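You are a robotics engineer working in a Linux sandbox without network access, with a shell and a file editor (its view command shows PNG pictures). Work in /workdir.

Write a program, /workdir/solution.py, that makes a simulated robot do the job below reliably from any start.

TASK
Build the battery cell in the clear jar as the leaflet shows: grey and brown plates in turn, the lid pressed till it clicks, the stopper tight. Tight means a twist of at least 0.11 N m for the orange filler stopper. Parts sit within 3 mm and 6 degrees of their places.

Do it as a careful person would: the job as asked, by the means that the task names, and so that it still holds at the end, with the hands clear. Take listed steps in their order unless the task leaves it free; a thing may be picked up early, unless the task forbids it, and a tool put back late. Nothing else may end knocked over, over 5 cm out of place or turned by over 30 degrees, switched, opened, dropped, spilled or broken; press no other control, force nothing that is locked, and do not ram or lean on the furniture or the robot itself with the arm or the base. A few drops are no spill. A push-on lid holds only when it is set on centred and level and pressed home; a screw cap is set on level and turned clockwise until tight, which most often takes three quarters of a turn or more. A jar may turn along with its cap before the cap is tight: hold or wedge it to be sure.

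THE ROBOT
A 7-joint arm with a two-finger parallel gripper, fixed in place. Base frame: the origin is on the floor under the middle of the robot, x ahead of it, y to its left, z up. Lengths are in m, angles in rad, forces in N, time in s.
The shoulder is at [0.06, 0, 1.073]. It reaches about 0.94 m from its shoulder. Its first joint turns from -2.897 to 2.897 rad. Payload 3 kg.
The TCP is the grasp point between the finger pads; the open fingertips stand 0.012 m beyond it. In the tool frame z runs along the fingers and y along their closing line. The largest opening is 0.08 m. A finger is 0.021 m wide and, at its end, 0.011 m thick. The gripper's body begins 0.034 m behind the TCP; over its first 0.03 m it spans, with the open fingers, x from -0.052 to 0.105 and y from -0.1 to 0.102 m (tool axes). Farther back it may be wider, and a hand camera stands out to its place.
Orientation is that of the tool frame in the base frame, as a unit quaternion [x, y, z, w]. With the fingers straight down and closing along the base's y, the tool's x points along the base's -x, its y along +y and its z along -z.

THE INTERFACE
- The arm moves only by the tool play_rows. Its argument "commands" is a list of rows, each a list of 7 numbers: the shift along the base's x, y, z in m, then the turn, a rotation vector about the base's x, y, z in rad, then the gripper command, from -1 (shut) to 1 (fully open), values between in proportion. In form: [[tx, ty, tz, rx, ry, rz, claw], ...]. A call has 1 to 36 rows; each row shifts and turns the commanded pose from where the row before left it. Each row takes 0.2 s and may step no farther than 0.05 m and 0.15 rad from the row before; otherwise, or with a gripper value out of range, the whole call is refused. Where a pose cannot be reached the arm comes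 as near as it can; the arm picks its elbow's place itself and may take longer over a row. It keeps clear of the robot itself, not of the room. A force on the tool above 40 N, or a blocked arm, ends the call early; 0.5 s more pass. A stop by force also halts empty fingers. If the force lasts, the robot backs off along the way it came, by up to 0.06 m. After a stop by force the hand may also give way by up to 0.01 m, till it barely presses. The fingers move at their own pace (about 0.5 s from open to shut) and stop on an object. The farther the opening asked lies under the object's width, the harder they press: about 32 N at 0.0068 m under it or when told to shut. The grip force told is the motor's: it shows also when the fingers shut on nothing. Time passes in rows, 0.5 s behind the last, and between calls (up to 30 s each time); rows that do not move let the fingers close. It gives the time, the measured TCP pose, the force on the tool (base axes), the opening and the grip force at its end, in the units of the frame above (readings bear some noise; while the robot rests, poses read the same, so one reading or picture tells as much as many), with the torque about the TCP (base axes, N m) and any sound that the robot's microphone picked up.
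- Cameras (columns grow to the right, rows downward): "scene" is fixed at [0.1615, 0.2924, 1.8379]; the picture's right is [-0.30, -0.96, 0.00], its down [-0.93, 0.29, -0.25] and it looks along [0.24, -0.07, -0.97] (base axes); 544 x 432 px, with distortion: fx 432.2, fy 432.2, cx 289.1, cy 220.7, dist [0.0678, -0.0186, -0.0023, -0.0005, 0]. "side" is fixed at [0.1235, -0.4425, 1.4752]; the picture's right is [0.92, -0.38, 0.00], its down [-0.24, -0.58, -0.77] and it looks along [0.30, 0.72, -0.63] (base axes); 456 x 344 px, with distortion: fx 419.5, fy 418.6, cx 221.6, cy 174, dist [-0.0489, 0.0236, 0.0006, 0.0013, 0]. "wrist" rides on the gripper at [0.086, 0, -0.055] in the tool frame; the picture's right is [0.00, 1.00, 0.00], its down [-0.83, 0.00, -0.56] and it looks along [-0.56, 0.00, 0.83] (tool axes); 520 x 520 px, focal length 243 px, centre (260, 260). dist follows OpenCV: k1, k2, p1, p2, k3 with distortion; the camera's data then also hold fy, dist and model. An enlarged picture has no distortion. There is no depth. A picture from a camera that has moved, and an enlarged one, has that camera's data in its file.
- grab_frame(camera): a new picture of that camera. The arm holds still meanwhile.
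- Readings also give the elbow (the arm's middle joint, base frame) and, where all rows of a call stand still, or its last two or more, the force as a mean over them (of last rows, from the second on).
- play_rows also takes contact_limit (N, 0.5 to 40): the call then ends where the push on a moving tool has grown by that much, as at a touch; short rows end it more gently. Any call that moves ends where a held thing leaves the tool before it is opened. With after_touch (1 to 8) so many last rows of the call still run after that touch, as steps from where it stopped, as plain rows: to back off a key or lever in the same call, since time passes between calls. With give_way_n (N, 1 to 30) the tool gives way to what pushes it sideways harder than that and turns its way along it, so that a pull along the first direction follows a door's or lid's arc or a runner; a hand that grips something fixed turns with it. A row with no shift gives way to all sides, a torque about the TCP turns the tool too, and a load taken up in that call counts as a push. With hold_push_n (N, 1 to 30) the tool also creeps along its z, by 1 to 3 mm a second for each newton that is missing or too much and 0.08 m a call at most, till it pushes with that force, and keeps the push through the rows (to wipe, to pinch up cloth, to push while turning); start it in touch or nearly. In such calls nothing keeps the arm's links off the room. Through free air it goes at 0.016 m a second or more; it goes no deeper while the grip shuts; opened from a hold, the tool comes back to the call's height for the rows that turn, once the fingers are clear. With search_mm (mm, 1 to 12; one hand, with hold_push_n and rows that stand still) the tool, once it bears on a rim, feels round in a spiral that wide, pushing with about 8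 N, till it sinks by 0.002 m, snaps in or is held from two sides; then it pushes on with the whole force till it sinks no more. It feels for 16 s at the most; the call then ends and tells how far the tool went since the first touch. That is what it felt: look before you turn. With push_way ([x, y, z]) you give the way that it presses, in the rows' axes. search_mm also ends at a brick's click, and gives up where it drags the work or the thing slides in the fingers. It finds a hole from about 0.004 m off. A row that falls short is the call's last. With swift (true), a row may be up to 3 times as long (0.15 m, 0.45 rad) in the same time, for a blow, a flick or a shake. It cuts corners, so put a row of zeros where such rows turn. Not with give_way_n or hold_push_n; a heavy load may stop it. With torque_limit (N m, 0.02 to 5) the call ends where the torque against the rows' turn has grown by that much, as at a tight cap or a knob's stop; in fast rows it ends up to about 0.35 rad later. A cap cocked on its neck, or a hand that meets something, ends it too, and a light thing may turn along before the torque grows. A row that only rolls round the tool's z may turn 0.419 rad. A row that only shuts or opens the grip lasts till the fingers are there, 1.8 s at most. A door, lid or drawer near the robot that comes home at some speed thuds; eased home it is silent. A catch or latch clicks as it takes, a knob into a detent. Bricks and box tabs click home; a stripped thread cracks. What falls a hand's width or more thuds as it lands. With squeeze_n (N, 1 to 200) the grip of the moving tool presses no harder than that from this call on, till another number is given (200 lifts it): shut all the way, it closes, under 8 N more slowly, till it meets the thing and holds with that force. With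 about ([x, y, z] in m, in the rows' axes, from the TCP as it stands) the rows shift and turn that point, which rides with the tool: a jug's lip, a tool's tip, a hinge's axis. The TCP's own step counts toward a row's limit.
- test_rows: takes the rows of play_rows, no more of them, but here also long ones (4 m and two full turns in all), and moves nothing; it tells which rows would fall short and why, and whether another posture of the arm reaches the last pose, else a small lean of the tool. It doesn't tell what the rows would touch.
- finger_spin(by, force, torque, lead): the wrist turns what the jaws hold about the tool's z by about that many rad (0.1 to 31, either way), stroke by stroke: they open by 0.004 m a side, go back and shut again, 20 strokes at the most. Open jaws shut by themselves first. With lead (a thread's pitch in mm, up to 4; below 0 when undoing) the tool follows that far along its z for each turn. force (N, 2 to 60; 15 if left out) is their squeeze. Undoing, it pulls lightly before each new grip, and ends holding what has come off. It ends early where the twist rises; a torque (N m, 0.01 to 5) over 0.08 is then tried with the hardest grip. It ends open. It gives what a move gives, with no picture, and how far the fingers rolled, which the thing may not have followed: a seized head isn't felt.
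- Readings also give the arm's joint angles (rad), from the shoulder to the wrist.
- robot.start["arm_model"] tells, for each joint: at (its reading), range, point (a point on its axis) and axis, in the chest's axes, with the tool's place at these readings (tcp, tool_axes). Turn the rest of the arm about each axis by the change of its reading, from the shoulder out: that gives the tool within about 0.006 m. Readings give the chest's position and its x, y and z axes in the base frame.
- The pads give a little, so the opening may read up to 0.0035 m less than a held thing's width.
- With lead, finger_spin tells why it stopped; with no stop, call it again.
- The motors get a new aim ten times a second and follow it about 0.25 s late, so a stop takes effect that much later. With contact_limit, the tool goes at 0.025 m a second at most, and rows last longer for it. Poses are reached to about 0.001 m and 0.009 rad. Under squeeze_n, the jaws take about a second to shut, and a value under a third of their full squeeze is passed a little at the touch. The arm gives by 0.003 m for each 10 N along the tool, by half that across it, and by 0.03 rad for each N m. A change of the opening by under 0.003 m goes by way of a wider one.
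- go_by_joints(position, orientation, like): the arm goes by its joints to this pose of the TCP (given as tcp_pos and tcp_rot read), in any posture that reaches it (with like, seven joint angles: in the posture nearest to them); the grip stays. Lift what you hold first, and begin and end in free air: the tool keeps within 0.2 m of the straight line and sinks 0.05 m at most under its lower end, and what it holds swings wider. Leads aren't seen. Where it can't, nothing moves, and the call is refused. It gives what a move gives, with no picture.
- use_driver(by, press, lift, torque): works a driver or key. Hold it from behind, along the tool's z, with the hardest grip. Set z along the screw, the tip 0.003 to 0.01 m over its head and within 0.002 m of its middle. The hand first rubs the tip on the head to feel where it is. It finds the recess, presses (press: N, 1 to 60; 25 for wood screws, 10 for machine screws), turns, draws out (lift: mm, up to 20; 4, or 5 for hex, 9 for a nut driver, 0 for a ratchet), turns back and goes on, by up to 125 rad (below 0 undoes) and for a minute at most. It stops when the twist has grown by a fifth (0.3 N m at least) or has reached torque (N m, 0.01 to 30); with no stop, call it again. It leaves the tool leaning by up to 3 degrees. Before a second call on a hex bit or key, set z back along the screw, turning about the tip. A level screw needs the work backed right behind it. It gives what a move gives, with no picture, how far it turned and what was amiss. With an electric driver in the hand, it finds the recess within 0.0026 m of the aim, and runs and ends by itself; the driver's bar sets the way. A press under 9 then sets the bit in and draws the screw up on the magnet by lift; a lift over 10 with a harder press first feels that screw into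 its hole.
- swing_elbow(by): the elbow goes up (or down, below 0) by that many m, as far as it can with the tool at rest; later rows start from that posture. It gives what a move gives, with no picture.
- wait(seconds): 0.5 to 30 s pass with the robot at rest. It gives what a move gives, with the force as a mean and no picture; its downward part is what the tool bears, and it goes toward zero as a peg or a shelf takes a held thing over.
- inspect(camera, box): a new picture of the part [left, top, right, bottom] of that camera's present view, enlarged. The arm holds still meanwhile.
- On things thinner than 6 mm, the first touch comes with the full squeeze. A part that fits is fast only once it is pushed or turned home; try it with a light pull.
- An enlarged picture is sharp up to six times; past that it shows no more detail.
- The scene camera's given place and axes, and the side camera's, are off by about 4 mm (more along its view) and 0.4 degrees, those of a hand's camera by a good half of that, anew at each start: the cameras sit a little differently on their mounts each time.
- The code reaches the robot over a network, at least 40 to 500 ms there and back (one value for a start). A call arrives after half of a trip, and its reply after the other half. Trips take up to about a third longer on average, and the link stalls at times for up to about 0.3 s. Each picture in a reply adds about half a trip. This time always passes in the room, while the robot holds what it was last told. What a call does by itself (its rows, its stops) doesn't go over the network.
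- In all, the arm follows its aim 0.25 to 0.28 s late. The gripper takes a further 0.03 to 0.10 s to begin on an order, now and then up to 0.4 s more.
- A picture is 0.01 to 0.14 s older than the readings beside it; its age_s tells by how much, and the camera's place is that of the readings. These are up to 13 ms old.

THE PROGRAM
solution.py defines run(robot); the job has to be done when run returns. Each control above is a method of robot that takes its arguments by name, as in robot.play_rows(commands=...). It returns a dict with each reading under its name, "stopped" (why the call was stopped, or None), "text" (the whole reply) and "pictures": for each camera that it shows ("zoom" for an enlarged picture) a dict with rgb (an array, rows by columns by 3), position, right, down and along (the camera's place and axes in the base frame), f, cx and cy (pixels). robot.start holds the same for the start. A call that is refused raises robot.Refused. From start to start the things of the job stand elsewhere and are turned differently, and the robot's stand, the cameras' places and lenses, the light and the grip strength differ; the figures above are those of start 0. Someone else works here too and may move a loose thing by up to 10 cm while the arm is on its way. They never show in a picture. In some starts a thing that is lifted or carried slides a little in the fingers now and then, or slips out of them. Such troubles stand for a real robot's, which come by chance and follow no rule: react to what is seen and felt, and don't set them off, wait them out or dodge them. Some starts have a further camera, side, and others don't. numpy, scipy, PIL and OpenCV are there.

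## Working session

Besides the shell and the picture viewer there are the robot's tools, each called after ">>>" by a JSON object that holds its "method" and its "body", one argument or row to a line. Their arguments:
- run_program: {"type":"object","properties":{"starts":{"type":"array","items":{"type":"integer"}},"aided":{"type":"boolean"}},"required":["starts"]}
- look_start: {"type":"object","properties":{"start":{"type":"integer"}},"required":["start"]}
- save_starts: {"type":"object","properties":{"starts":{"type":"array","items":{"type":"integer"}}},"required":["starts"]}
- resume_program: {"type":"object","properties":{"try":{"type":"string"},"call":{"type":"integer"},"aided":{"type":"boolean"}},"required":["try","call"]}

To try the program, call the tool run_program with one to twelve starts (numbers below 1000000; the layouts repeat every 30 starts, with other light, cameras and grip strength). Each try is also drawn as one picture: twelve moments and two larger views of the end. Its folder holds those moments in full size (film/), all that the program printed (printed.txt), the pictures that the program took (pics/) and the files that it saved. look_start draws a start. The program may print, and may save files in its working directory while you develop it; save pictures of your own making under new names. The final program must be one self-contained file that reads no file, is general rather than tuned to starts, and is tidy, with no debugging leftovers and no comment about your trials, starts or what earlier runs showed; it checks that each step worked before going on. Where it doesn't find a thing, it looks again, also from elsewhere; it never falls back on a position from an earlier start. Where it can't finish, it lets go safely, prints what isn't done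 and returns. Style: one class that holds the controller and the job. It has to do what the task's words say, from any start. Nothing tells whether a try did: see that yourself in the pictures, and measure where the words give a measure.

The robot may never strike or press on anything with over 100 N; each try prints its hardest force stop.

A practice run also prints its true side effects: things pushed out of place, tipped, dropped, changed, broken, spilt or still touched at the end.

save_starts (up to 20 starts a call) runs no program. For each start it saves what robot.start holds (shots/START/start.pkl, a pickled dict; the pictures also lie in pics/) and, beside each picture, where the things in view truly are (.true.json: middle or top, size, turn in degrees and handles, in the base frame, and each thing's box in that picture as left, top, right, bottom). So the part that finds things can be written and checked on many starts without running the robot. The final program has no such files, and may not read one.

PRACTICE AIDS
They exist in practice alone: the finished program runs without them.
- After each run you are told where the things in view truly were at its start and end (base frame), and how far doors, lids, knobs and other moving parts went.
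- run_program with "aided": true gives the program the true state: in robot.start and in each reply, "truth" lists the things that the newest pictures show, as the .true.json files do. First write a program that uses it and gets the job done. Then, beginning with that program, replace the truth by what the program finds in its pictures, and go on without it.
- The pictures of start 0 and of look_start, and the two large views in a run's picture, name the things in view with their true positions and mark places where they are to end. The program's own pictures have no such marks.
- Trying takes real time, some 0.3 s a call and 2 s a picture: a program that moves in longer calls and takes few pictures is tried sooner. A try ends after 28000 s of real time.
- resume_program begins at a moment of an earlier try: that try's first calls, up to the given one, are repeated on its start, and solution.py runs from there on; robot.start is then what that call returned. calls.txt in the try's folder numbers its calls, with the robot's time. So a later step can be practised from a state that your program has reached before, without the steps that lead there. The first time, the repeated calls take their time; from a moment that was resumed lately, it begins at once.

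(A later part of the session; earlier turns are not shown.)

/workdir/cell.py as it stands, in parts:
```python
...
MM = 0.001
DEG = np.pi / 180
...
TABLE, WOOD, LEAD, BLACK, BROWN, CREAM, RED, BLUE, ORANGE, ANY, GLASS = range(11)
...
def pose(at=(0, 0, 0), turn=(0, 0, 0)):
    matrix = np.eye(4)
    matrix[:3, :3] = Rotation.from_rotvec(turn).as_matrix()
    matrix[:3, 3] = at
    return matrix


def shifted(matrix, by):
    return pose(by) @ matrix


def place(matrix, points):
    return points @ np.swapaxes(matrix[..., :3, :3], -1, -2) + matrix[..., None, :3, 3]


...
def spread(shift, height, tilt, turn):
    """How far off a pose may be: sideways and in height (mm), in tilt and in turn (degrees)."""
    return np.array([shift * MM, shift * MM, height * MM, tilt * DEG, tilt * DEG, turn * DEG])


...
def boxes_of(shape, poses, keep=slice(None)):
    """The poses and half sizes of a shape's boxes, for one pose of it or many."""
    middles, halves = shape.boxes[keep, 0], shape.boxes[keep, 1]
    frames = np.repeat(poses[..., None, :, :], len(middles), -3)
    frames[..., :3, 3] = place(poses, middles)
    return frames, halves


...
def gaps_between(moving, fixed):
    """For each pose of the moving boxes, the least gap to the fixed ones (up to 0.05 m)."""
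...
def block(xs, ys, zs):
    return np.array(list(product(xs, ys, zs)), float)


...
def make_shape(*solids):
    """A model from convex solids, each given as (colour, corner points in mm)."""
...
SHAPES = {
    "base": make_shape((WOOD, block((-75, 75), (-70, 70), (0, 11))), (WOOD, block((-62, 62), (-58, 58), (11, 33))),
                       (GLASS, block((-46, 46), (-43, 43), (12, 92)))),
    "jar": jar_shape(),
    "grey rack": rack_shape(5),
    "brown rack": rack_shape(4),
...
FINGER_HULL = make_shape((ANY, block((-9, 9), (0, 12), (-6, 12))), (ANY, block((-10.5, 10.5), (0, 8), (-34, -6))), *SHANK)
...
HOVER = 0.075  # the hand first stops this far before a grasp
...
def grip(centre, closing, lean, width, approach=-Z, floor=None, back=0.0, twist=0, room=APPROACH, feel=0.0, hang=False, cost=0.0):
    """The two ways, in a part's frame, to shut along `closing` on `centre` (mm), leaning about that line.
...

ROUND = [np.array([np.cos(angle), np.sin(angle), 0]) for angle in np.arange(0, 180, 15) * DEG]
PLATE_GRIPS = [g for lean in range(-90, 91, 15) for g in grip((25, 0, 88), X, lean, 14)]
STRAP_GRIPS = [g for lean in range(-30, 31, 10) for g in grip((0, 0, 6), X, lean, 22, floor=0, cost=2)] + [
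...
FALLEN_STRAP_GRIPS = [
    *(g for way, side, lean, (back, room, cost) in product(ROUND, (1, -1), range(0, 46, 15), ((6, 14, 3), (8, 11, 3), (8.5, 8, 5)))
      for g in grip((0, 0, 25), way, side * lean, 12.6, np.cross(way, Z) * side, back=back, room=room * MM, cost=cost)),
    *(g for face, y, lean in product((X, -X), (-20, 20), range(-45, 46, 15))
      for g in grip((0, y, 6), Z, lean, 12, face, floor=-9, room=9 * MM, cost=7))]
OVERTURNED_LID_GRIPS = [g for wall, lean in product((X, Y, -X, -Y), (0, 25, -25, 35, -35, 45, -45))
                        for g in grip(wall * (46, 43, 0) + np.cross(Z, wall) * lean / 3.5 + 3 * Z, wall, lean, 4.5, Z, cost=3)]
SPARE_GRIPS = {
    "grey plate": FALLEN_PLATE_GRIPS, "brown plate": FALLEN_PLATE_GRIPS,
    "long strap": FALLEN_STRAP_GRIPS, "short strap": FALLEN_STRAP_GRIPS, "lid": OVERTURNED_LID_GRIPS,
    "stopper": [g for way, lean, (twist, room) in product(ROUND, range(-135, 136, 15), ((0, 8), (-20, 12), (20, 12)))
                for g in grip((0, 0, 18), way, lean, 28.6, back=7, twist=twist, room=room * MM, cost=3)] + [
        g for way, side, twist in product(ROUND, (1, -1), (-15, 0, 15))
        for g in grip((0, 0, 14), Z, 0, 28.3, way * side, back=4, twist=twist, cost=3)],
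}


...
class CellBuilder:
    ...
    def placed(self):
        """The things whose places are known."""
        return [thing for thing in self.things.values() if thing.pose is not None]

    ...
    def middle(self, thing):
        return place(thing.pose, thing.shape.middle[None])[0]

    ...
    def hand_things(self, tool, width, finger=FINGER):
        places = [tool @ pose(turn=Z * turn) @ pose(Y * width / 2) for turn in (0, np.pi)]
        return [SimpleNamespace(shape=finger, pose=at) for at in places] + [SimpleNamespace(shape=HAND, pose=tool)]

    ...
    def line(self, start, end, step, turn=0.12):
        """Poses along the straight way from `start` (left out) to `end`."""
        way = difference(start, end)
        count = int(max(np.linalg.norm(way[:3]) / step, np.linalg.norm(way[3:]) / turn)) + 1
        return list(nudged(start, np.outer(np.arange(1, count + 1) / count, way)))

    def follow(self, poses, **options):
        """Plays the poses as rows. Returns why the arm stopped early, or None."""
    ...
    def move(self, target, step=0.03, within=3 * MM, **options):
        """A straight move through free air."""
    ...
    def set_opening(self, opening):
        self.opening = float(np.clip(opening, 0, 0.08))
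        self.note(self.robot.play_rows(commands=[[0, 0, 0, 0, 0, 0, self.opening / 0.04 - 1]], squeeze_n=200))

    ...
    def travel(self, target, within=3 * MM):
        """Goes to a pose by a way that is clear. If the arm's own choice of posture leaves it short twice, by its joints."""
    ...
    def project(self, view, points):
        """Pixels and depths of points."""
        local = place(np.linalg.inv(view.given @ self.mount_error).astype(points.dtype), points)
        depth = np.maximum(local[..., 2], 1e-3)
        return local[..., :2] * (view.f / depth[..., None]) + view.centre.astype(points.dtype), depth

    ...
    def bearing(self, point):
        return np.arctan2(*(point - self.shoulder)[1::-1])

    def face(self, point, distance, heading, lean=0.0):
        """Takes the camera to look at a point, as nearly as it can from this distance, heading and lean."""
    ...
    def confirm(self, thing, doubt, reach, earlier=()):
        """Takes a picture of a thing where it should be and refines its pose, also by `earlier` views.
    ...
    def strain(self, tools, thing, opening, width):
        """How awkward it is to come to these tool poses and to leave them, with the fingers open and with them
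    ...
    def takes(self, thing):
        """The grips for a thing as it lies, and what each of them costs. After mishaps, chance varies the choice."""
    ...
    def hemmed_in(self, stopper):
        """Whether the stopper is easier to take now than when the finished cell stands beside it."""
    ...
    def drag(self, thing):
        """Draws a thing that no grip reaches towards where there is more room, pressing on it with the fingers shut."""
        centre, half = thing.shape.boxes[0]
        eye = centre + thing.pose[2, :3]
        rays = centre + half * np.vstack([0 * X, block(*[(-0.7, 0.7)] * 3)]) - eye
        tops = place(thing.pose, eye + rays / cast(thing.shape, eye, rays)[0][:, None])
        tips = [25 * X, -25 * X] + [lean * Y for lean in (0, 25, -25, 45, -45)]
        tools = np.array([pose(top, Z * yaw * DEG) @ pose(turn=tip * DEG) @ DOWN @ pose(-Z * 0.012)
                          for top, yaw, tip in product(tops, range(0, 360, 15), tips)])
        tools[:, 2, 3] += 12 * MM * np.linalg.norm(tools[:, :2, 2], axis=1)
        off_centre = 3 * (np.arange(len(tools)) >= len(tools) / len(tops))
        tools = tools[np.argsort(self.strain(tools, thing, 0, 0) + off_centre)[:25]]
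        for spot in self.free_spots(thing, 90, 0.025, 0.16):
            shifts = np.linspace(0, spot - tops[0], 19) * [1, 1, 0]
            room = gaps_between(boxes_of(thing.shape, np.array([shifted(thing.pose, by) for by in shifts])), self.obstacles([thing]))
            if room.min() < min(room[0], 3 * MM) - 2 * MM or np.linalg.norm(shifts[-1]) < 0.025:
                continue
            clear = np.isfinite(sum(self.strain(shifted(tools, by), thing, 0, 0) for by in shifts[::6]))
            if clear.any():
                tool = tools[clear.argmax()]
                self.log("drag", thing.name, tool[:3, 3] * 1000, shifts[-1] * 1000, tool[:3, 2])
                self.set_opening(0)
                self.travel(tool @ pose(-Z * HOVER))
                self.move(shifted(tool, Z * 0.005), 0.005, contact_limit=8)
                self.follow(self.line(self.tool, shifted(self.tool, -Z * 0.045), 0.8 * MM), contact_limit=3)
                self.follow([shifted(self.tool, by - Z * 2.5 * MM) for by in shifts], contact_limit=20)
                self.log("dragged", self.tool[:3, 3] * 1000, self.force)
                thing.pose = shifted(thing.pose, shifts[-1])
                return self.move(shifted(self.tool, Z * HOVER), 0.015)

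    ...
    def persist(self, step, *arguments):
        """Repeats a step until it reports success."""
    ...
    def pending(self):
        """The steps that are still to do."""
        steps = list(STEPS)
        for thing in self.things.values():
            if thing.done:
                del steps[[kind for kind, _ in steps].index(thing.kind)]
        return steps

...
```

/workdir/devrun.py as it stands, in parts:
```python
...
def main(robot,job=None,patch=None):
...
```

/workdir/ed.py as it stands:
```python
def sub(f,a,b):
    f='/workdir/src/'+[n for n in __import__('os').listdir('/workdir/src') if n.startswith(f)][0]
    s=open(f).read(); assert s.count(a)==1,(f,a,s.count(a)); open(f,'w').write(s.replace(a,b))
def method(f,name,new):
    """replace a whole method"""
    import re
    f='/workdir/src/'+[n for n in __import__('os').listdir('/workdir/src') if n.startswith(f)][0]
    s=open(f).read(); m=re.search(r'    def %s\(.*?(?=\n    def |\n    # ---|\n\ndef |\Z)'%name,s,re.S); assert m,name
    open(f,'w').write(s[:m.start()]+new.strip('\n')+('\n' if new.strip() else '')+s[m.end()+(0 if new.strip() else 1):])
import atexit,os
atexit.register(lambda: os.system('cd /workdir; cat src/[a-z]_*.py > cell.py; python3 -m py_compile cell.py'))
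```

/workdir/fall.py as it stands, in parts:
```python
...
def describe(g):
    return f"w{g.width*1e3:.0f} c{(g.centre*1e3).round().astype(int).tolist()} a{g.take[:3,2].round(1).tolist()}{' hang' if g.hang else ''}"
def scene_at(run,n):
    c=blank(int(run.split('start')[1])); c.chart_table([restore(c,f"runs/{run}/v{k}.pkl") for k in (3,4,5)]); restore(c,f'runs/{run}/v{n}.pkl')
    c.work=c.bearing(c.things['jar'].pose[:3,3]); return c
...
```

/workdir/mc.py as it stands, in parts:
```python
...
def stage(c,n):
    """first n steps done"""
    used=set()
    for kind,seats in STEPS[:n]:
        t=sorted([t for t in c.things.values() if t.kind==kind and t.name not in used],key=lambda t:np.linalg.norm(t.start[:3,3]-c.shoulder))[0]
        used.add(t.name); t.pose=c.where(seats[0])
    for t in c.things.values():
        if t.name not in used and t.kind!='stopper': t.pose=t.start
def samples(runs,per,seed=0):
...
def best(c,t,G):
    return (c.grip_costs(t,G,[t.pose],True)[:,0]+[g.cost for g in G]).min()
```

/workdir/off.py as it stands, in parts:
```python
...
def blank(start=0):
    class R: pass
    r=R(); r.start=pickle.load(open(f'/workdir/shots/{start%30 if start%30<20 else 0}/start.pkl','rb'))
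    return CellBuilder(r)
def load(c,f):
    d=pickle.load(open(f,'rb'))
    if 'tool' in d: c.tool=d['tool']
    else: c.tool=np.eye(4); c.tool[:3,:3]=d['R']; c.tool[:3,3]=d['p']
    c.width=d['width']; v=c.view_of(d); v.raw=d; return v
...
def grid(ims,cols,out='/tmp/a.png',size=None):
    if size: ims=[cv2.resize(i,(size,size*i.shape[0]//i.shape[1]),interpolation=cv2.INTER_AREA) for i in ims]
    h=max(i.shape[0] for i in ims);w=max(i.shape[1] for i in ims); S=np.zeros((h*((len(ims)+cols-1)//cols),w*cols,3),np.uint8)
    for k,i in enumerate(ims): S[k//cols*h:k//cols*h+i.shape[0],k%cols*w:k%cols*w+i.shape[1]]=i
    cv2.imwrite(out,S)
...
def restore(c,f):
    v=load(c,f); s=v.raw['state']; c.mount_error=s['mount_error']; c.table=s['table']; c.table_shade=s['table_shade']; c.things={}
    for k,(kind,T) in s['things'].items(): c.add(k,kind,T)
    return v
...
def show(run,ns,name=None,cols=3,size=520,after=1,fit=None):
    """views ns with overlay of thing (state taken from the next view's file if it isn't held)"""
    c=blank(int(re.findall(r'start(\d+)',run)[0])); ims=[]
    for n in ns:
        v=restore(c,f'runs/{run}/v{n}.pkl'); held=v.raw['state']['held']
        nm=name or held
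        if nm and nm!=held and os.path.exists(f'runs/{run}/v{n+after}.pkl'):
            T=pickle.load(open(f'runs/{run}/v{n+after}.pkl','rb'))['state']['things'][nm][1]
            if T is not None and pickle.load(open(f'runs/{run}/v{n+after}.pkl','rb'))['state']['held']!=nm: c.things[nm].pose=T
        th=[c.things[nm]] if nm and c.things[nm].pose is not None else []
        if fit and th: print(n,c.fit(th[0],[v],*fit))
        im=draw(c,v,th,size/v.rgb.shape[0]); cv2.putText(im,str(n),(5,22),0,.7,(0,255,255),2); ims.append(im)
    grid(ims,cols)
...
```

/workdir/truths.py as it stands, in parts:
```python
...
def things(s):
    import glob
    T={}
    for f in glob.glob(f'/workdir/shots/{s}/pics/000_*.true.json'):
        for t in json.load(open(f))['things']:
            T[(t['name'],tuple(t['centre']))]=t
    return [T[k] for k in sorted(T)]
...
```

```bash
cd /workdir; cat > /tmp/t.py <<'E'
from mc import *
runs=sorted(os.path.basename(r) for r in glob.glob('runs/043_*'))[int(os.environ['H'])::2]+(['046_start82'] if os.environ['H']=='0' else ['046_start52'])
W=[np.array([np.cos(a),np.sin(a),0]) for a in np.arange(0,180,7.5)*DEG]
F={}
F['H11']=[g for way,lean in product(W,range(-40,41,5)) for g in grip((0,0,18),way,lean,28.6,back=11,room=8*MM,cost=3)]
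F['T11']=[g for way,lean,tw in product(ROUND,range(-135,136,15),(-20,0,20)) for g in grip((0,0,18),way,lean,28.6,back=12,twist=tw,room=10*MM,cost=4)]
F['T35']=[g for way,lean,tw in product(ROUND,(-120,-105,-90,-75,-60,60,75,90,105,120),(-35,35)) for g in grip((0,0,18),way,lean,28.6,back=7,twist=tw,room=14*MM,cost=5)]
F['Z30']=[g for way,side,tw in product(ROUND,(1,-1),(-30,-15,0,15,30)) for g in grip((0,0,14),Z,0,28.3,way*side,back=8,twist=tw,room=12*MM,cost=5)]
F['stub']=[g for way,lean in product(ROUND,(-135,-120,-105,-90,90,105,120,135)) for g in grip((0,0,-1),way,lean,14.2,back=6,room=8*MM,cost=5)]
out=[]
for run,c,t,xy,lying in samples(runs,45,1+int(os.environ['H'])):
    stage(c,12); old=best(c,t,GRIPS['stopper'])
    if old<=5 or best(c,t,SPARE_GRIPS['stopper'])<12: print('easy',flush=True); continue
    res=[]
    for n in (12,11,9,0):
        stage(c,n); res.append([min(best(c,t,GRIPS['stopper']),best(c,t,SPARE_GRIPS['stopper']))]+[best(c,t,G) for G in F.values()])
    res=np.array(res); out.append((run,t.pose.copy(),res))
    print(run[9:],(xy*1e3).round(),'L' if lying else 'U','end',res[0].round(),'any',res.min(0).round(),flush=True)
pickle.dump(out,open(f'/tmp/hard{os.environ["H"]}.pkl','wb'))
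E
export OMP_NUM_THREADS=1 OPENBLAS_NUM_THREADS=1; (H=0 python3 - < /tmp/t.py > /tmp/m0.txt &  sleep 3; H=1 python3 - < /tmp/t.py > /tmp/m1.txt; wait); cat /tmp/m0.txt /tmp/m1.txt | grep -c easy; cat /tmp/m0.txt /tmp/m1.txt | grep -v easy
```

```text
587
214 [-97.  -3.] L end [inf inf inf inf inf inf] any [inf inf 10. inf inf inf]
214 [98. 28.] L end [inf inf  9.  8. inf inf] any [ 7. inf  7.  8. inf inf]
218 [-35. -88.] L end [inf inf inf inf 11. inf] any [inf inf inf inf  8. inf]
218 [ 49. -96.] L end [inf inf  8.  8.  7. inf] any [ 7. inf  7.  8.  7. inf]
225 [82. 96.] L end [inf inf inf inf  8. inf] any [inf inf inf inf  8. inf]
225 [-94.  16.] U end [inf inf inf inf inf inf] any [ 7.  6.  7. inf inf inf]
225 [94. 40.] L end [inf inf inf 12. inf 13.] any [inf inf 10. 12. inf 11.]
225 [-109.    5.] U end [inf  6.  7. inf inf inf] any [ 3.  4.  5. inf inf inf]
225 [-24. -94.] L end [inf inf inf 10. inf 12.] any [ 8. inf  8. 10. inf 11.]
225 [-98. -24.] L end [inf inf  9. inf inf inf] any [ 8. inf  7.  9. inf inf]
225 [-104.   12.] L end [inf inf 11. inf inf inf] any [ 9. inf  9. inf  9. 11.]
228 [-95. -11.] U end [inf inf  8. inf inf inf] any [ 6.  6.  7. inf inf inf]
228 [-94. -40.] L end [inf inf inf inf inf inf] any [inf inf inf inf  9. inf]
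228 [ 99. -21.] L end [inf inf  8.  9. inf inf] any [ 7. inf  8.  8. inf inf]
228 [-96.  -9.] U end [inf inf  8. inf inf inf] any [ 6.  6.  7. inf inf inf]
228 [-94.  40.] L end [inf inf inf inf inf inf] any [inf inf inf inf inf inf]
228 [-93.  12.] U end [inf inf inf inf inf inf] any [inf  6.  7. inf inf inf]
228 [-93.  10.] U end [inf inf inf inf inf inf] any [inf  6.  7. inf inf inf]
228 [110.  10.] L end [ 7. inf  8.  7.  7. inf] any [ 5. inf  7.  7.  6. inf]
82 [-94.   2.] U end [inf inf  9. inf inf inf] any [ 7.  6.  7. inf inf inf]
82 [ 59. -89.] L end [inf inf inf inf  7. inf] any [inf inf inf 10.  7. inf]
82 [-101.   -9.] L end [inf inf  9. 10. inf inf] any [ 8. inf  9.  9. inf inf]
82 [ 33. 101.] L end [inf inf inf inf  7. inf] any [ 6. inf inf inf  7. inf]
82 [91. 83.] L end [inf inf  8.  9.  7. inf] any [inf inf  8.  9.  6. inf]
215 [-112.  -47.] L end [inf inf inf  9. inf inf] any [inf inf inf  9. inf inf]
215 [-103.    5.] U end [inf  6. inf inf inf inf] any [ 4.  5.  6. inf inf inf]
215 [ 34. -93.] L end [inf inf inf inf  7. inf] any [ 7. inf  9.  9.  7. inf]
217 [-114.   62.] L end [inf inf inf inf inf inf] any [inf inf inf 10. inf inf]
217 [-24. 102.] U end [inf inf inf inf inf inf] any [inf  7. inf inf inf inf]
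217 [-99.   1.] L end [inf inf inf inf inf inf] any [inf inf 12. inf inf inf]
217 [-103.   53.] L end [inf inf inf inf inf inf] any [inf inf inf inf inf inf]
217 [-40.  96.] U end [inf inf inf inf inf inf] any [inf inf inf inf inf inf]
217 [-63. -88.] U end [inf inf  8. inf inf inf] any [ 7.  5.  6. inf inf inf]
217 [-93.  10.] L end [inf inf inf inf inf inf] any [inf inf inf inf inf inf]
219 [  3. -90.] L end [inf inf inf inf inf inf] any [inf inf  9. 10.  8. inf]
219 [  3. -89.] L end [inf inf inf inf  8. inf] any [ 6. inf inf inf  7. inf]
219 [99. -3.] L end [inf inf inf inf inf 13.] any [inf inf inf inf  7. 11.]
224 [-94.  57.] L end [inf inf 11. inf  8. 10.] any [inf inf 11. inf  8. 10.]
227 [102.   4.] L end [14. inf 10. inf inf 10.] any [ 8. inf  9.  9. inf 10.]
227 [-92.  -8.] U end [inf inf inf inf inf inf] any [ 7.  7.  7. inf inf inf]
229 [-99.  38.] U end [inf  6.  7. inf inf inf] any [ 4.  5.  6. inf inf inf]
52 [-112.    7.] L end [inf inf  9. 12. inf  9.] any [ 6. inf  9. 11. inf  9.]
52 [-101.  -23.] L end [inf inf 11. inf inf inf] any [inf inf 10. 10. inf inf]
```

```bash
cd /workdir; cat > /tmp/t.py <<'E'
from off import *
tab=make_shape(*[(ANY,block((75*s,93*s),(-9,9),(0,3))) for s in (1,-1)])
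ims=[]
for run,n in (('046_start82',79),('046_start82',80),('046_start82',107),('046_start82',7),('046_start82',10),('043_start214',7),('043_start214',10),('043_start229',10)):
    c=blank(0); v=restore(c,f'runs/{run}/v{n}.pkl'); restore(c,f'runs/{run}/v40.pkl'); B=c.things['base'].pose
    # rectified top view at tab height
    for sx in (-1,1):
        g=np.stack(np.meshgrid(np.arange(65,105,.125)*sx,np.arange(-20,20,.125),[3.]),-1)[:,:,0]*MM
        uv,_=c.project(v,place(B,g.reshape(-1,3))); uv=uv.reshape(320,320,2).astype(np.float32)
        if not (0<uv[160,160,0]<520 and 0<uv[160,160,1]<520): continue
        im=cv2.remap(np.clip(v.rgb*1.3,0,255).astype(np.uint8)[...,::-1].copy(),uv,None,cv2.INTER_CUBIC)
        cv2.rectangle(im,(80,88),(224,232),(0,255,0),1); cv2.putText(im,f'{run[9:]} {n} {sx}',(5,22),0,.6,(0,255,255),2); ims.append(im)
grid(ims,5)
E
python3 - < /tmp/t.py
```

```text
(no output)
```

View /tmp/a.png

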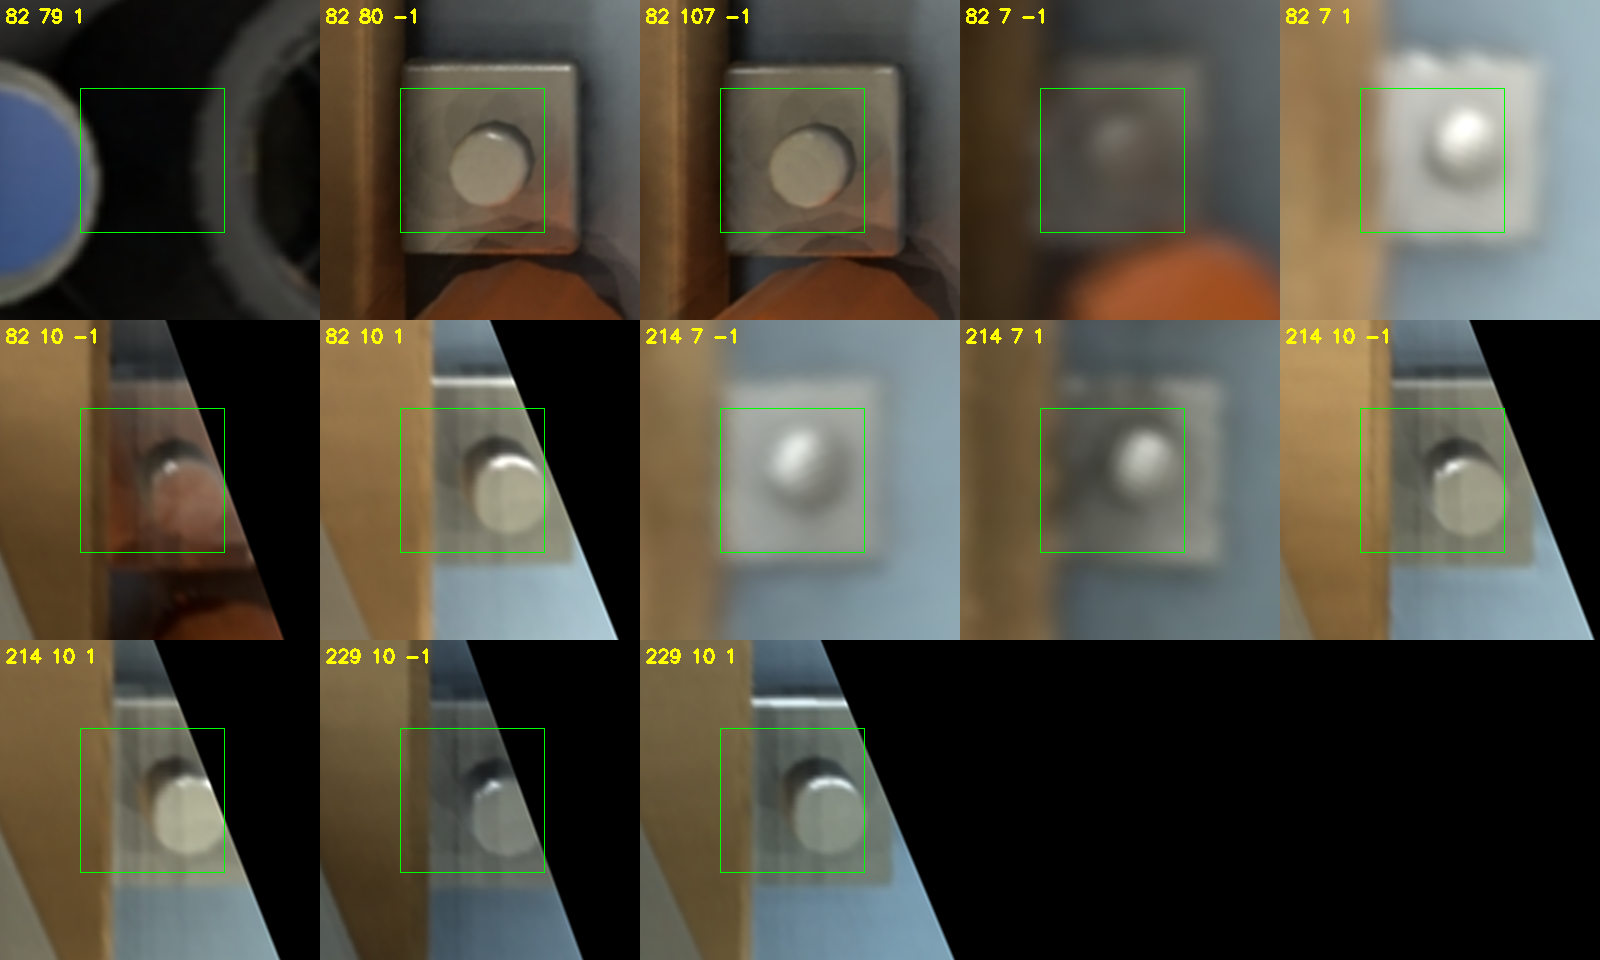

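```bash
cd /workdir; cat > /tmp/e.py <<'E'
from ed import *
sub('b','''                       (GLASS, block((-46, 46), (-43, 43), (12, 92)))),
''','''                       (GLASS, block((-46, 46), (-43, 43), (12, 92))),
                       *[(GLASS, block((75 * side, 97 * side), (-12, 12), (0, 6))) for side in (-1, 1)]),  # its steel tabs
''')
sub('b','''    "stopper": [g for way, lean, (twist, room) in product(ROUND, range(-135, 136, 15), ((0, 8), (-20, 12), (20, 12)))
                for g in grip((0, 0, 18), way, lean, 28.6, back=7, twist=twist, room=room * MM, cost=3)] + [
        g for way, side, twist in product(ROUND, (1, -1), (-15, 0, 15))
        for g in grip((0, 0, 14), Z, 0, 28.3, way * side, back=4, twist=twist, cost=3)],
}
''','''    "stopper": CRAMPED_STOPPER_GRIPS,
}
''')
sub('b','''SPARE_GRIPS = {''','''CRAMPED_STOPPER_GRIPS = [
    *(g for way, lean in product(compass(7.5), range(-40, 41, 5))
      for g in grip((0, 0, 18), way, lean, 28.6, back=11, room=8 * MM, cost=3.5)),
    *(g for way, lean, twist, (back, cost) in product(ROUND, range(-135, 136, 15), (0, -20, 20), ((7, 3), (11, 4.5)))
      for g in grip((0, 0, 18), way, lean, 28.6, back=back, twist=twist, room=(8 + abs(twist) / 5) * MM, cost=cost)),
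    *(g for way, side, lean, twist in product(ROUND, (1, -1), range(60, 121, 15), (-35, 35))
      for g in grip((0, 0, 18), way, side * lean, 28.6, back=7, twist=twist, cost=6)),
    *(g for way, side, twist, (back, cost) in product(ROUND, (1, -1), range(-30, 31, 15), ((4, 3), (8, 5)))
      for g in grip((0, 0, 14), Z, 0, 28.3, way * side, back=back, twist=twist, room=13 * MM, cost=cost + (twist / 25) ** 2))]
SPARE_GRIPS = {''')
sub('b','''ROUND = [np.array([np.cos(angle), np.sin(angle), 0]) for angle in np.arange(0, 180, 15) * DEG]
''','''def compass(step):
    """Level directions over half a turn, so many degrees apart."""
    return [np.array([np.cos(angle), np.sin(angle), 0]) for angle in np.arange(0, 180, step) * DEG]


ROUND = compass(15)
''')
sub('f','''        tools = tools[np.argsort(self.strain(tools, thing, 0, 0) + off_centre)[:25]]
''','''        best = np.argsort(self.strain(tools, thing, 0, 0) + off_centre)[:25]
''')
sub('f','''            clear = np.isfinite(sum(self.strain(shifted(tools, by), thing, 0, 0) for by in shifts[::6]))
            if clear.any():
                tool = tools[clear.argmax()]
''','''            costs = np.max([self.strain(shifted(tools[best], by), thing, 0, 0) for by in shifts[::6]], axis=0) + off_centre[best]
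            if np.isfinite(costs.min()):
                tool = tools[best[costs.argmin()]]
''')
sub('b','''    "long strap": FALLEN_STRAP_GRIPS, "short strap": FALLEN_STRAP_GRIPS, "lid": OVERTURNED_LID_GRIPS,
    "stopper": CRAMPED_STOPPER_GRIPS,
''','''    "long strap": FALLEN_STRAP_GRIPS, "short strap": FALLEN_STRAP_GRIPS,
    "lid": OVERTURNED_LID_GRIPS, "stopper": CRAMPED_STOPPER_GRIPS,
''')
E
python3 - < /tmp/e.py; cat > /tmp/t.py <<'E'
import time;t0=time.time()
from mc import *
print('import',time.time()-t0,len(CRAMPED_STOPPER_GRIPS),SHAPES['base'].radius,SHAPES['base'].middle)
for run in ('046_start82','046_start52'):
  for n in (17,42,57,64,73,80,83):
    c=scene_at(run,n); t=c.things['stopper']; t0=time.time(); c.log=print
    if t.pose is None: continue
    h=c.hemmed_in(t); t1=time.time(); g,co=c.takes(t); k=co.argmin(); print(run,n,h,round(t1-t0,1),np.isfinite(co).sum(),round(co[k],1),describe(g[k]),(g[k].take[:3,3]*1e3).round(),g[k].twist)
class Stop(Exception): pass
for n in (107,143):
    c=scene_at('046_start82',n); t=c.things['stopper']
    def log(*w): print(*w); raise Stop
    c.log=log
    try: c.drag(t)
    except Stop: pass
E
python3 - < /tmp/t.py
```

```text
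import 1.0522682666778564 4512 0.11243220179290273 [0.   0.   0.05]
hemmed 8.463328699862641 inf
046_start82 17 False 1.3 0 inf w29 c[0, 0, 18] a[0.0, -0.8, 0.6] [ 0.  3. 16.] 0.0
hemmed 8.393220682496379 inf
046_start82 42 False 1.7 0 inf w29 c[0, 0, 18] a[0.0, -0.8, 0.6] [ 0.  3. 16.] 0.0
hemmed 8.393220682496379 7.01978659575977
046_start82 57 True 1.8 2 7.0 w29 c[0, 0, 18] a[-0.3, -0.1, -0.9] [ 4.  1. 28.] 0.0
hemmed 8.262971465442927 6.967211891477347
046_start82 64 True 1.9 24 7.0 w29 c[0, 0, 18] a[-0.5, -0.2, -0.9] [ 5.  2. 28.] 0.0
hemmed 8.36259630964377 7.455925375035336
046_start82 73 False 1.9 15 7.5 w29 c[0, 0, 18] a[-0.3, -0.1, -0.9] [ 4.  1. 28.] 0.0
hemmed 8.393220682496379 8.349695580491936
046_start82 80 False 1.9 5 8.3 w29 c[0, 0, 18] a[-0.3, 0.3, -0.9] [ 3. -3. 28.] 0.0
hemmed 8.38157229018484 inf
046_start52 17 False 1.3 0 inf w29 c[0, 0, 18] a[0.0, -0.8, 0.6] [ 0.  3. 16.] 0.0
hemmed 8.426421726934038 inf
046_start52 42 False 1.6 0 inf w29 c[0, 0, 18] a[0.0, -0.8, 0.6] [ 0.  3. 16.] 0.0
hemmed 8.426421726934038 inf
046_start52 57 False 1.7 0 inf w29 c[0, 0, 18] a[0.0, -0.8, 0.6] [ 0.  3. 16.] 0.0
hemmed 8.426421726934038 6.687354801369802
046_start52 64 True 1.8 22 6.7 w29 c[0, 0, 18] a[-0.2, 0.5, -0.9] [ 2. -5. 28.] 0.0
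hemmed 8.426421726934038 7.144736225111815
046_start52 73 True 1.9 13 7.1 w29 c[0, 0, 18] a[-0.2, 0.4, -0.9] [ 2. -4. 28.] 0.0
hemmed 8.426421726934038 8.426421726934038
046_start52 80 False 1.8 4 8.4 w29 c[0, 0, 18] a[0.4, 0.4, -0.9] [-4. -4. 28.] 0.0
drag stopper [269.21 553.21 783.89] [ 43.44 111.03  -0.  ] [ 0.61 -0.35 -0.71]
drag stopper [228.81 511.99 784.34] [-73.2  -54.53  -0.  ] [ 0.37  0.21 -0.91]
```

```bash
cd /workdir; grep -n "drag stopper" -A8 runs/046_start82/log.txt | grep -v "cand\|find" | sed -n 14,40p | cut -c1-200; cat devrun.py | head -70; cat > /tmp/t.py <<'E'
from mc import *
c=scene_at('046_start82',143); t=c.things['stopper']
class Stop(Exception): pass
def trav(T): c.T=T@pose(Z*HOVER); raise Stop
c.travel=trav; c.set_opening=lambda o:None
try: c.drag(t)
except Stop: pass
J=np.linalg.inv(c.things['jar'].pose)
print((J@t.pose), J@c.T)
for f in np.linspace(0,1,7):
    T=shifted(c.T,np.array([-73.2,-54.5,0])*MM*f)
    out=[]
    for o in c.placed():
        for nm,part in zip('ffH',c.hand_things(T[None],0,FINGER_HULL)):
            for k in range(len(part.shape.boxes)):
                g=gaps_between(boxes_of(part.shape,part.pose,slice(k,k+1)),boxes_of(o.shape,o.pose))[0]
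                if g<.012: out.append(f'{o.name}/{nm}{k}:{g*1e3:.1f}')
    print(round(f,2),out)
E
python3 - < /tmp/t.py
```

```text
717-[136|949] dragged [155.8 457.8 783.8] [-0.2  0.3  0.3]
718-Trying again, as the stopper can't be taken as it lies.
--
803:[145|1015] drag stopper [228.8 512.1 784.2] [-73.2 -54.6  -0. ] [ 0.4  0.2 -0.9]
804-[145|1039] HEARD pop
805-[145|1039] dragged [154.8 458.1 781.6] [-0.1  0.7  0.3]
806-Trying again, as the stopper can't be taken as it lies.
--
885:[154|1101] drag stopper [228.9 512.1 784. ] [-73.3 -54.7  -0. ] [ 0.4  0.2 -0.9]
886-[154|1125] dragged [153.6 459.3 782.2] [ 0.1 -0.8  0.2]
887-Trying again, as the stopper can't be taken as it lies.
--
971:[163|1186] drag stopper [228.7 512.1 783.9] [-73.1 -54.7  -0. ] [ 0.4  0.2 -0.9]
972-[163|1210] dragged [155.7 457.7 786.2] [ 0.  -0.1 -0.1]
973-Trying again, as the stopper can't be taken as it lies.
--
1055:[172|1269] drag stopper [228.8 512.  783.9] [-73.2 -54.6  -0. ] [ 0.4  0.2 -0.9]
1056-[172|1293] dragged [154.3 457.9 780. ] [-0.7 -0.6  0.4]
1057-Trying again, as the stopper can't be taken as it lies.
"""dev wrapper: logs to file, saves views, compares with truth when aided"""
import sys,pickle,contextlib,traceback,time,importlib.util
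import numpy as np
np.set_printoptions(precision=1,suppress=True,linewidth=200,legacy='1.25')
def make(cell):
    class Dev(cell.CellBuilder):
        n=0
        def log(s,*w): print(f'[{s.n}|{getattr(s,"now",0):.0f}]',*[round(float(x),4) if isinstance(x,(float,np.floating)) else x for x in w],flush=True)
        def note(s,r):
            s.now=r['time']
            if r.get('stopped') and 'as much as was asked' not in r['stopped']: s.log('STOPPED',r['stopped'][:150])
            if r.get('heard'): s.log('HEARD',r['heard'])
            return super().note(r)
        def view_of(s,pic):
            v=super().view_of(pic); s.n+=1
            d=dict(pic); d.update(tool=s.tool,width=s.width,state=dict(mount_error=s.mount_error,table=s.table,table_shade=s.table_shade,things={k:(t.kind,t.pose) for k,t in s.things.items()},held=s.held and s.held.thing.name))
            pickle.dump(d,open(f'v{s.n}.pkl','wb')); return v
    return Dev
def main(robot,job=None,patch=None):
    with open('log.txt','w') as f, contextlib.redirect_stdout(f):
        t=time.time()
        try:
            spec=importlib.util.spec_from_file_location('cell','/workdir/cell.py'); cell=importlib.util.module_from_spec(spec); spec.loader.exec_module(cell)
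            D=make(cell)
            if patch: D=patch(D,cell)
            c=D(robot); job(c,cell) if job else c.run()
        except Exception: traceback.print_exc(file=f)
        import resource; print('real',round(time.time()-t),'cpu',round(time.process_time()),'MB',resource.getrusage(0).ru_maxrss//1000)
[[ 0.88 -0.48  0.   -0.1 ]
 [-0.48 -0.88  0.   -0.03]
 [ 0.   -0.   -1.    0.02]
 [ 0.    0.    0.    1.  ]] [[ 0.97 -0.24  0.11 -0.1 ]
 [-0.26 -0.88  0.41 -0.04]
 [ 0.   -0.42 -0.91  0.03]
 [ 0.    0.    0.    1.  ]]
0.0 ['lid/H0:9.5', 'lid/H1:6.5', 'lid/H4:12.0', 'stopper/f0:1.0', 'stopper/f0:5.1']
0.17 ['lid/H0:11.7', 'lid/H1:8.4', 'stopper/f0:7.4', 'stopper/f0:7.4']
0.33 ['lid/H1:10.3']
0.5 []
0.67 []
0.83 []
1.0 []
```

```bash
cd /workdir; ls runs/046_start82/film; awk '$2>1010 && $2<1045' runs/046_start82/calls.txt; python3 - <<'E'
import pickle
for s in range(6):
    d=pickle.load(open(f'shots/{s}/start.pkl','rb')); print(s,list(d['pictures']),d['tcp_pos'])
E
```

```text
00_0s.png
01_47s.png
02_114s.png
03_168s.png
04_234s.png
05_330s.png
06_521s.png
07_725s.png
08_944s.png
09_1125s.png
10_1331s.png
11_1554s.png
398 1010.8 s play_rows
399 1011.0 s inspect
400 1014.6 s play_rows
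401 1014.9 s inspect
402 1024.7 s play_rows
403 1027.5 s play_rows
404 1031.5 s play_rows
405 1034.4 s play_rows
406 1039.1 s play_rows
407 1041.1 s play_rows
408 1042.2 s play_rows
409 1043.5 s swing_elbow
0 ['scene', 'wrist', 'side'] [0.1909, 0.3431, 1.075]
1 ['scene', 'wrist', 'side'] [0.3655, 0.1685, 1.0414]
2 ['scene', 'wrist', 'side'] [0.3254, 0.4554, 1.0622]
3 ['scene', 'wrist', 'side'] [0.3839, 0.4074, 1.0168]
4 ['scene', 'wrist', 'side'] [0.3302, 0.3556, 1.1142]
5 ['scene', 'wrist', 'side'] [0.2826, 0.3868, 1.024]
```

```bash
cd /workdir; cat > probe.py <<'E'
import numpy as np
def job(c,cell):
    from types import SimpleNamespace
    MM,Z,pose,shifted,DOWN=cell.MM,cell.Z,cell.pose,cell.shifted,cell.DOWN
    c.persist(c.survey)
    for _ in range(8): c.persist(c.advance,*c.pending()[0],False)
    t=[t for t in c.things.values() if t.kind=='grey plate' and not t.done][0]
    c.face(c.middle(t),.2,c.bearing(c.middle(t))); c.confirm(t,cell.spread(3,.5,1,3),6*MM)
    lug=(t.pose@[.025,0,.095,1])[:3]
    out=t.pose[:3,1]*np.sign(t.pose[:3,1]@(c.middle(t)-c.middle(t.rack)))
    yaw=np.arctan2(out[1],out[0]); c.set_opening(0)
    for xs,turn in (((30,38,46,56,66,76,88,102,112,120),0),((-30,-38,-46,-54,-62,-70),np.pi)):
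        R=pose(turn=Z*(yaw+turn))@DOWN
        side=np.sign(R[:3,1]@-t.pose[:3,0])
        first=True
        for x in xs:
            row=[]
            for y in (0,18,28,38,50,65,85,105):
                y=side*(y+7*(y>0))
                at=lambda z: shifted(R,lug-R[:3,:3]@np.array([x,y,z])*MM)
                if first: c.travel(shifted(at(-22),Z*.05)); first=False
                c.move(at(-24),.02)
                st=c.follow(c.line(c.tool,at(-84),.002),contact_limit=2)
                q=(np.linalg.inv(c.tool)@np.r_[lug,1])[:3]/MM
                row.append(f'{abs(y)-7*(y!=0):.0f}:{q[2]:.0f}' if st else f'{abs(y)-7*(y!=0):.0f}:--')
                c.move(at(-24),.02)
            c.log('PROBE',x,side,' '.join(row))
        c.move(shifted(c.tool,Z*.06))
E
cat > solution.py <<'E'
import sys; sys.path.insert(0,'/workdir'); import devrun, probe
def run(robot): devrun.main(robot,job=probe.job)
E
cat src/[a-z]_*.py > cell.py
```

```text
(no output)
```

>>> {"method": "run_program", "body": {
  "starts": [5]
}}

```text
start 5: the program ran to its end; ended at 1422 s after 574 calls; force stops 0; side effects: none; picture: runs/047_start5/film.png
truly, at the start (base frame, m): grey negative plate middle [0.38, 0.384, 0.794], turned -82.0 degrees; grey negative plate middle [0.419, 0.39, 0.794], turned -82.0 degrees; grey negative plate middle [0.459, 0.396, 0.794], turned -82.0 degrees; grey negative plate middle [0.499, 0.401, 0.794], turned -82.0 degrees; grey negative plate middle [0.538, 0.407, 0.794], turned -82.0 degrees; long post strap middle [0.46, 0.53, 0.758], turned 96.0 degrees; brown positive plate middle [0.388, -0.046, 0.794], turned -56.0 degrees; brown positive plate middle [0.421, -0.024, 0.794], turned -56.0 degrees; brown positive plate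 middle [0.455, -0.002, 0.794], turned -56.0 degrees; brown positive plate middle [0.488, 0.02, 0.794], turned -56.0 degrees; short post strap middle [0.364, -0.239, 0.758], turned 142.0 degrees; black cell lid middle [0.633, -0.018, 0.767], turned -113.0 degrees; orange filler stopper middle [0.678, 0.219, 0.754], turned 171.0 degrees; grey plate board middle [0.459, 0.396, 0.753], turned -82.0 degrees; clear cell jar middle [0.46, 0.2, 0.792], turned -90.0 degrees
truly, at the end (base frame, m): grey negative plate middle [0.491, 0.2, 0.808], turned -90.0 degrees; grey negative plate middle [0.476, 0.199, 0.808], turned -90.0 degrees; grey negative plate middle [0.46, 0.199, 0.808], turned -90.0 degrees; grey negative plate middle [0.443, 0.199, 0.808], turned -90.0 degrees; grey negative plate middle [0.529, 0.406, 0.794], turned -81.0 degrees; long post strap middle [0.46, 0.53, 0.758], turned 96.0 degrees; brown positive plate middle [0.484, 0.2, 0.808], turned -90.0 degrees; brown positive plate middle [0.467, 0.2, 0.808], turned -89.0 degrees; brown positive plate middle [0.452, 0.2, 0.808], turned -89.0 degrees; brown positive plate middle [0.435, 0.199, 0.808], turned -90.0 degrees; short post strap middle [0.364, -0.239, 0.758], turned 142.0 degrees; black cell lid middle [0.633, -0.018, 0.767], turned -113.0 degrees; orange filler stopper middle [0.678, 0.219, 0.754], turned 171.0 degrees; grey plate board middle [0.453, 0.394, 0.753], turned -81.0 degrees; leaflet middle [0.845, 0.265, 0.873], turned -88.0 degrees; clear cell jar middle [0.46, 0.2, 0.792], turned -90.0 degrees
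```

```bash
cd /workdir; d=$(ls -d runs/*_start5 | tail -1); echo $d; grep "PROBE\|Error\|Trace" $d/log.txt; tail -4 $d/log.txt
```

```text
runs/047_start5
[55|327] PROBE 30 -1.0 0:-32 18:-32 28:-32 38:-32 50:-32 65:-32 85:-32 105:-60
[55|388] PROBE 38 -1.0 0:-70 18:-62 28:-54 38:-52 50:-53 65:-53 85:-74 105:--
[55|464] PROBE 46 -1.0 0:-78 18:-- 28:-- 38:-78 50:-83 65:-- 85:-- 105:--
[55|544] PROBE 56 -1.0 0:-72 18:-- 28:-- 38:-- 50:-- 65:-- 85:-- 105:--
[55|619] PROBE 66 -1.0 0:-68 18:-- 28:-- 38:-- 50:-- 65:-- 85:-- 105:--
[55|694] PROBE 76 -1.0 0:-55 18:-83 28:-- 38:-- 50:-- 65:-- 85:-- 105:--
[55|768] PROBE 88 -1.0 0:-51 18:-75 28:-- 38:-- 50:-- 65:-- 85:-- 105:--
[55|846] PROBE 102 -1.0 0:-78 18:-- 28:-- 38:-- 50:-- 65:-- 85:-- 105:--
[55|925] PROBE 112 -1.0 0:-- 18:-- 28:-- 38:-- 50:-- 65:-- 85:-- 105:--
[55|1000] PROBE 120 -1.0 0:-- 18:-- 28:-- 38:-- 50:-- 65:-- 85:-- 105:--
[55|1054] PROBE -30 1.0 0:-43 18:-44 28:-41 38:-36 50:-36 65:-39 85:-51 105:--
[55|1108] PROBE -38 1.0 0:-43 18:-57 28:-50 38:-48 50:-47 65:-50 85:-71 105:--
[55|1184] PROBE -46 1.0 0:-70 18:-- 28:-72 38:-- 50:-74 65:-- 85:-- 105:--
[55|1264] PROBE -54 1.0 0:-- 18:-- 28:-- 38:-- 50:-- 65:-- 85:-- 105:--
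[55|1341] PROBE -62 1.0 0:-- 18:-- 28:-- 38:-- 50:-- 65:-- 85:-- 105:--
[55|1420] PROBE -70 1.0 0:-- 18:-- 28:-- 38:-- 50:-- 65:-- 85:-- 105:--
[55|1264] PROBE -54 1.0 0:-- 18:-- 28:-- 38:-- 50:-- 65:-- 85:-- 105:--
[55|1341] PROBE -62 1.0 0:-- 18:-- 28:-- 38:-- 50:-- 65:-- 85:-- 105:--
[55|1420] PROBE -70 1.0 0:-- 18:-- 28:-- 38:-- 50:-- 65:-- 85:-- 105:--
real 1131 cpu 50 MB 293
```

```bash
cd /workdir; cat > probe.py <<'E'
import numpy as np
def job(c,cell):
    MM,Z,pose,shifted,DOWN=cell.MM,cell.Z,cell.pose,cell.shifted,cell.DOWN
    c.persist(c.survey)
    for _ in range(12): c.persist(c.advance,*c.pending()[0],False)
    lid=c.things['lid']; c.set_opening(0)
    L=lid.pose; away=L[:3,1]*np.sign(L[:3,1]@(L[:3,3]-c.shoulder))
    R=pose(turn=Z*np.arctan2(away[1],away[0]))@DOWN
    top=(L@[0,0,.041,1])[:3]
    def at(sx,sy,x,y,z):
        corner=top-R[:3,:3]@np.array([sx*45,sy*48,0])*MM
        return shifted(R,corner-R[:3,:3]@np.array([sx*x,sy*y,z])*MM)
    def read(sx,sy):
        q=(np.linalg.inv(c.tool)@np.r_[top,1])[:3]/MM
        return sx*q[0]-45,sy*q[1]-48,q[2]
    def series(sx,sy,axis,other,start,stop,zs):
        P=lambda v,z: at(sx,sy,*((v,other) if axis==0 else (other,v)),z)
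        c.move(shifted(c.tool,Z*(top[2]+.05-c.tool[2,3])))
        c.travel(P(start,50)); row=[]; v=start
        for z in zs:
            if c.follow(c.line(c.tool,P(v,z),.004),contact_limit=2.5): row.append(f'{z}:DOWN{np.round(read(sx,sy))}'); c.move(shifted(c.tool,Z*.01),.005); continue
            st=c.follow(c.line(c.tool,P(stop,z),.0009),contact_limit=2.5)
            q=read(sx,sy); row.append(f'{q[2]:.0f}:{q[axis]:.1f}' if st else f'{z}:<{stop}')
            v=q[axis]+4; c.move(P(v,z),.004)
        c.log('PROBE',sx,sy,'x at y>=' if axis==0 else 'y at x>=',other,' '.join(row),c.sounds)
    Zs=(-84,-74,-65,-57,-50,-44,-39,-36)
    for sx,sy,ys in ((-1,1,(-45,30,60,85)),(-1,-1,(30,)),(1,-1,(30,)),(1,1,(30,60,85))):
        for y in ys: series(sx,sy,0,y,68,29 if y<40 else 15,Zs)
    series(1,1,1,62,45,0,(-84,-70,-58,-48,-42))
    series(1,-1,1,62,45,0,(-84,-58))
    series(1,1,1,-45,118,70,(-84,-65,-50,-42,-36))
    c.move(shifted(c.tool,Z*(top[2]+.05-c.tool[2,3])))
E
cat solution.py
```

```text
import sys; sys.path.insert(0,'/workdir'); import devrun, probe
def run(robot): devrun.main(robot,job=probe.job)
```

>>> {"method": "run_program", "body": {
  "starts": [5]
}}

```text
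start 5: the program ran to its end; ended at 453 s after 246 calls; force stops 0; side effects: none; picture: runs/048_start5/film.png
truly, at the start (base frame, m): grey negative plate middle [0.38, 0.384, 0.794], turned -82.0 degrees; grey negative plate middle [0.419, 0.39, 0.794], turned -82.0 degrees; grey negative plate middle [0.459, 0.396, 0.794], turned -82.0 degrees; grey negative plate middle [0.499, 0.401, 0.794], turned -82.0 degrees; grey negative plate middle [0.538, 0.407, 0.794], turned -82.0 degrees; long post strap middle [0.46, 0.53, 0.758], turned 96.0 degrees; brown positive plate middle [0.388, -0.046, 0.794], turned -56.0 degrees; brown positive plate middle [0.421, -0.024, 0.794], turned -56.0 degrees; brown positive plate middle [0.455, -0.002, 0.794], turned -56.0 degrees; brown positive plate middle [0.488, 0.02, 0.794], turned -56.0 degrees; short post strap middle [0.364, -0.239, 0.758], turned 142.0 degrees; black cell lid middle [0.633, -0.018, 0.767], turned -113.0 degrees; orange filler stopper middle [0.678, 0.219, 0.754], turned 171.0 degrees; grey plate board middle [0.459, 0.396, 0.753], turned -82.0 degrees; clear cell jar middle [0.46, 0.2, 0.792], turned -90.0 degrees
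truly, at the end (base frame, m): grey negative plate middle [0.492, 0.2, 0.808], turned -90.0 degrees; grey negative plate middle [0.476, 0.2, 0.808], turned -90.0 degrees; grey negative plate middle [0.46, 0.2, 0.808], turned -90.0 degrees; grey negative plate middle [0.444, 0.201, 0.808], turned -90.0 degrees; grey negative plate middle [0.428, 0.2, 0.808], turned -90.0 degrees; long post strap middle [0.46, 0.225, 0.867], turned 89.0 degrees; brown positive plate middle [0.484, 0.2, 0.808], turned -90.0 degrees; brown positive plate middle [0.468, 0.2, 0.808], turned -90.0 degrees; brown positive plate middle [0.452, 0.201, 0.808], turned -90.0 degrees; brown positive plate middle [0.436, 0.201, 0.808], turned -90.0 degrees; short post strap middle [0.461, 0.176, 0.867], turned -91.0 degrees; black cell lid middle [0.46, 0.2, 0.853], turned -90.0 degrees; orange filler stopper middle [0.678, 0.219, 0.754], turned 171.0 degrees; clear cell jar middle [0.46, 0.2, 0.792], turned -90.0 degrees; grey plate board middle [0.459, 0.396, 0.753], turned -82.0 degrees; brown plate board middle [0.438, -0.013, 0.753], turned -56.0 degrees
```

```bash
cd /workdir; d=$(ls -d runs/*_start5 | tail -1); echo $d; grep "PROBE\|Error\|Trace\|HEARD\|seated lid" $d/log.txt; tail -2 $d/log.txt
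```

```text
runs/048_start5
[74|393] HEARD snap
[75|395] seated lid [-0.1  0.   0.3  0.2  0.3 -0.1]
[75|450] PROBE -1 1 x at y>= -45 -83:55.8 -73:55.5 -64:53.4 -56:51.7 -50:51.8 -44:51.4 -39:39.2 -36:35.2 snap
Traceback (most recent call last):
RuntimeError: there is no clear way
RuntimeError: there is no clear way
real 512 cpu 51 MB 286
```

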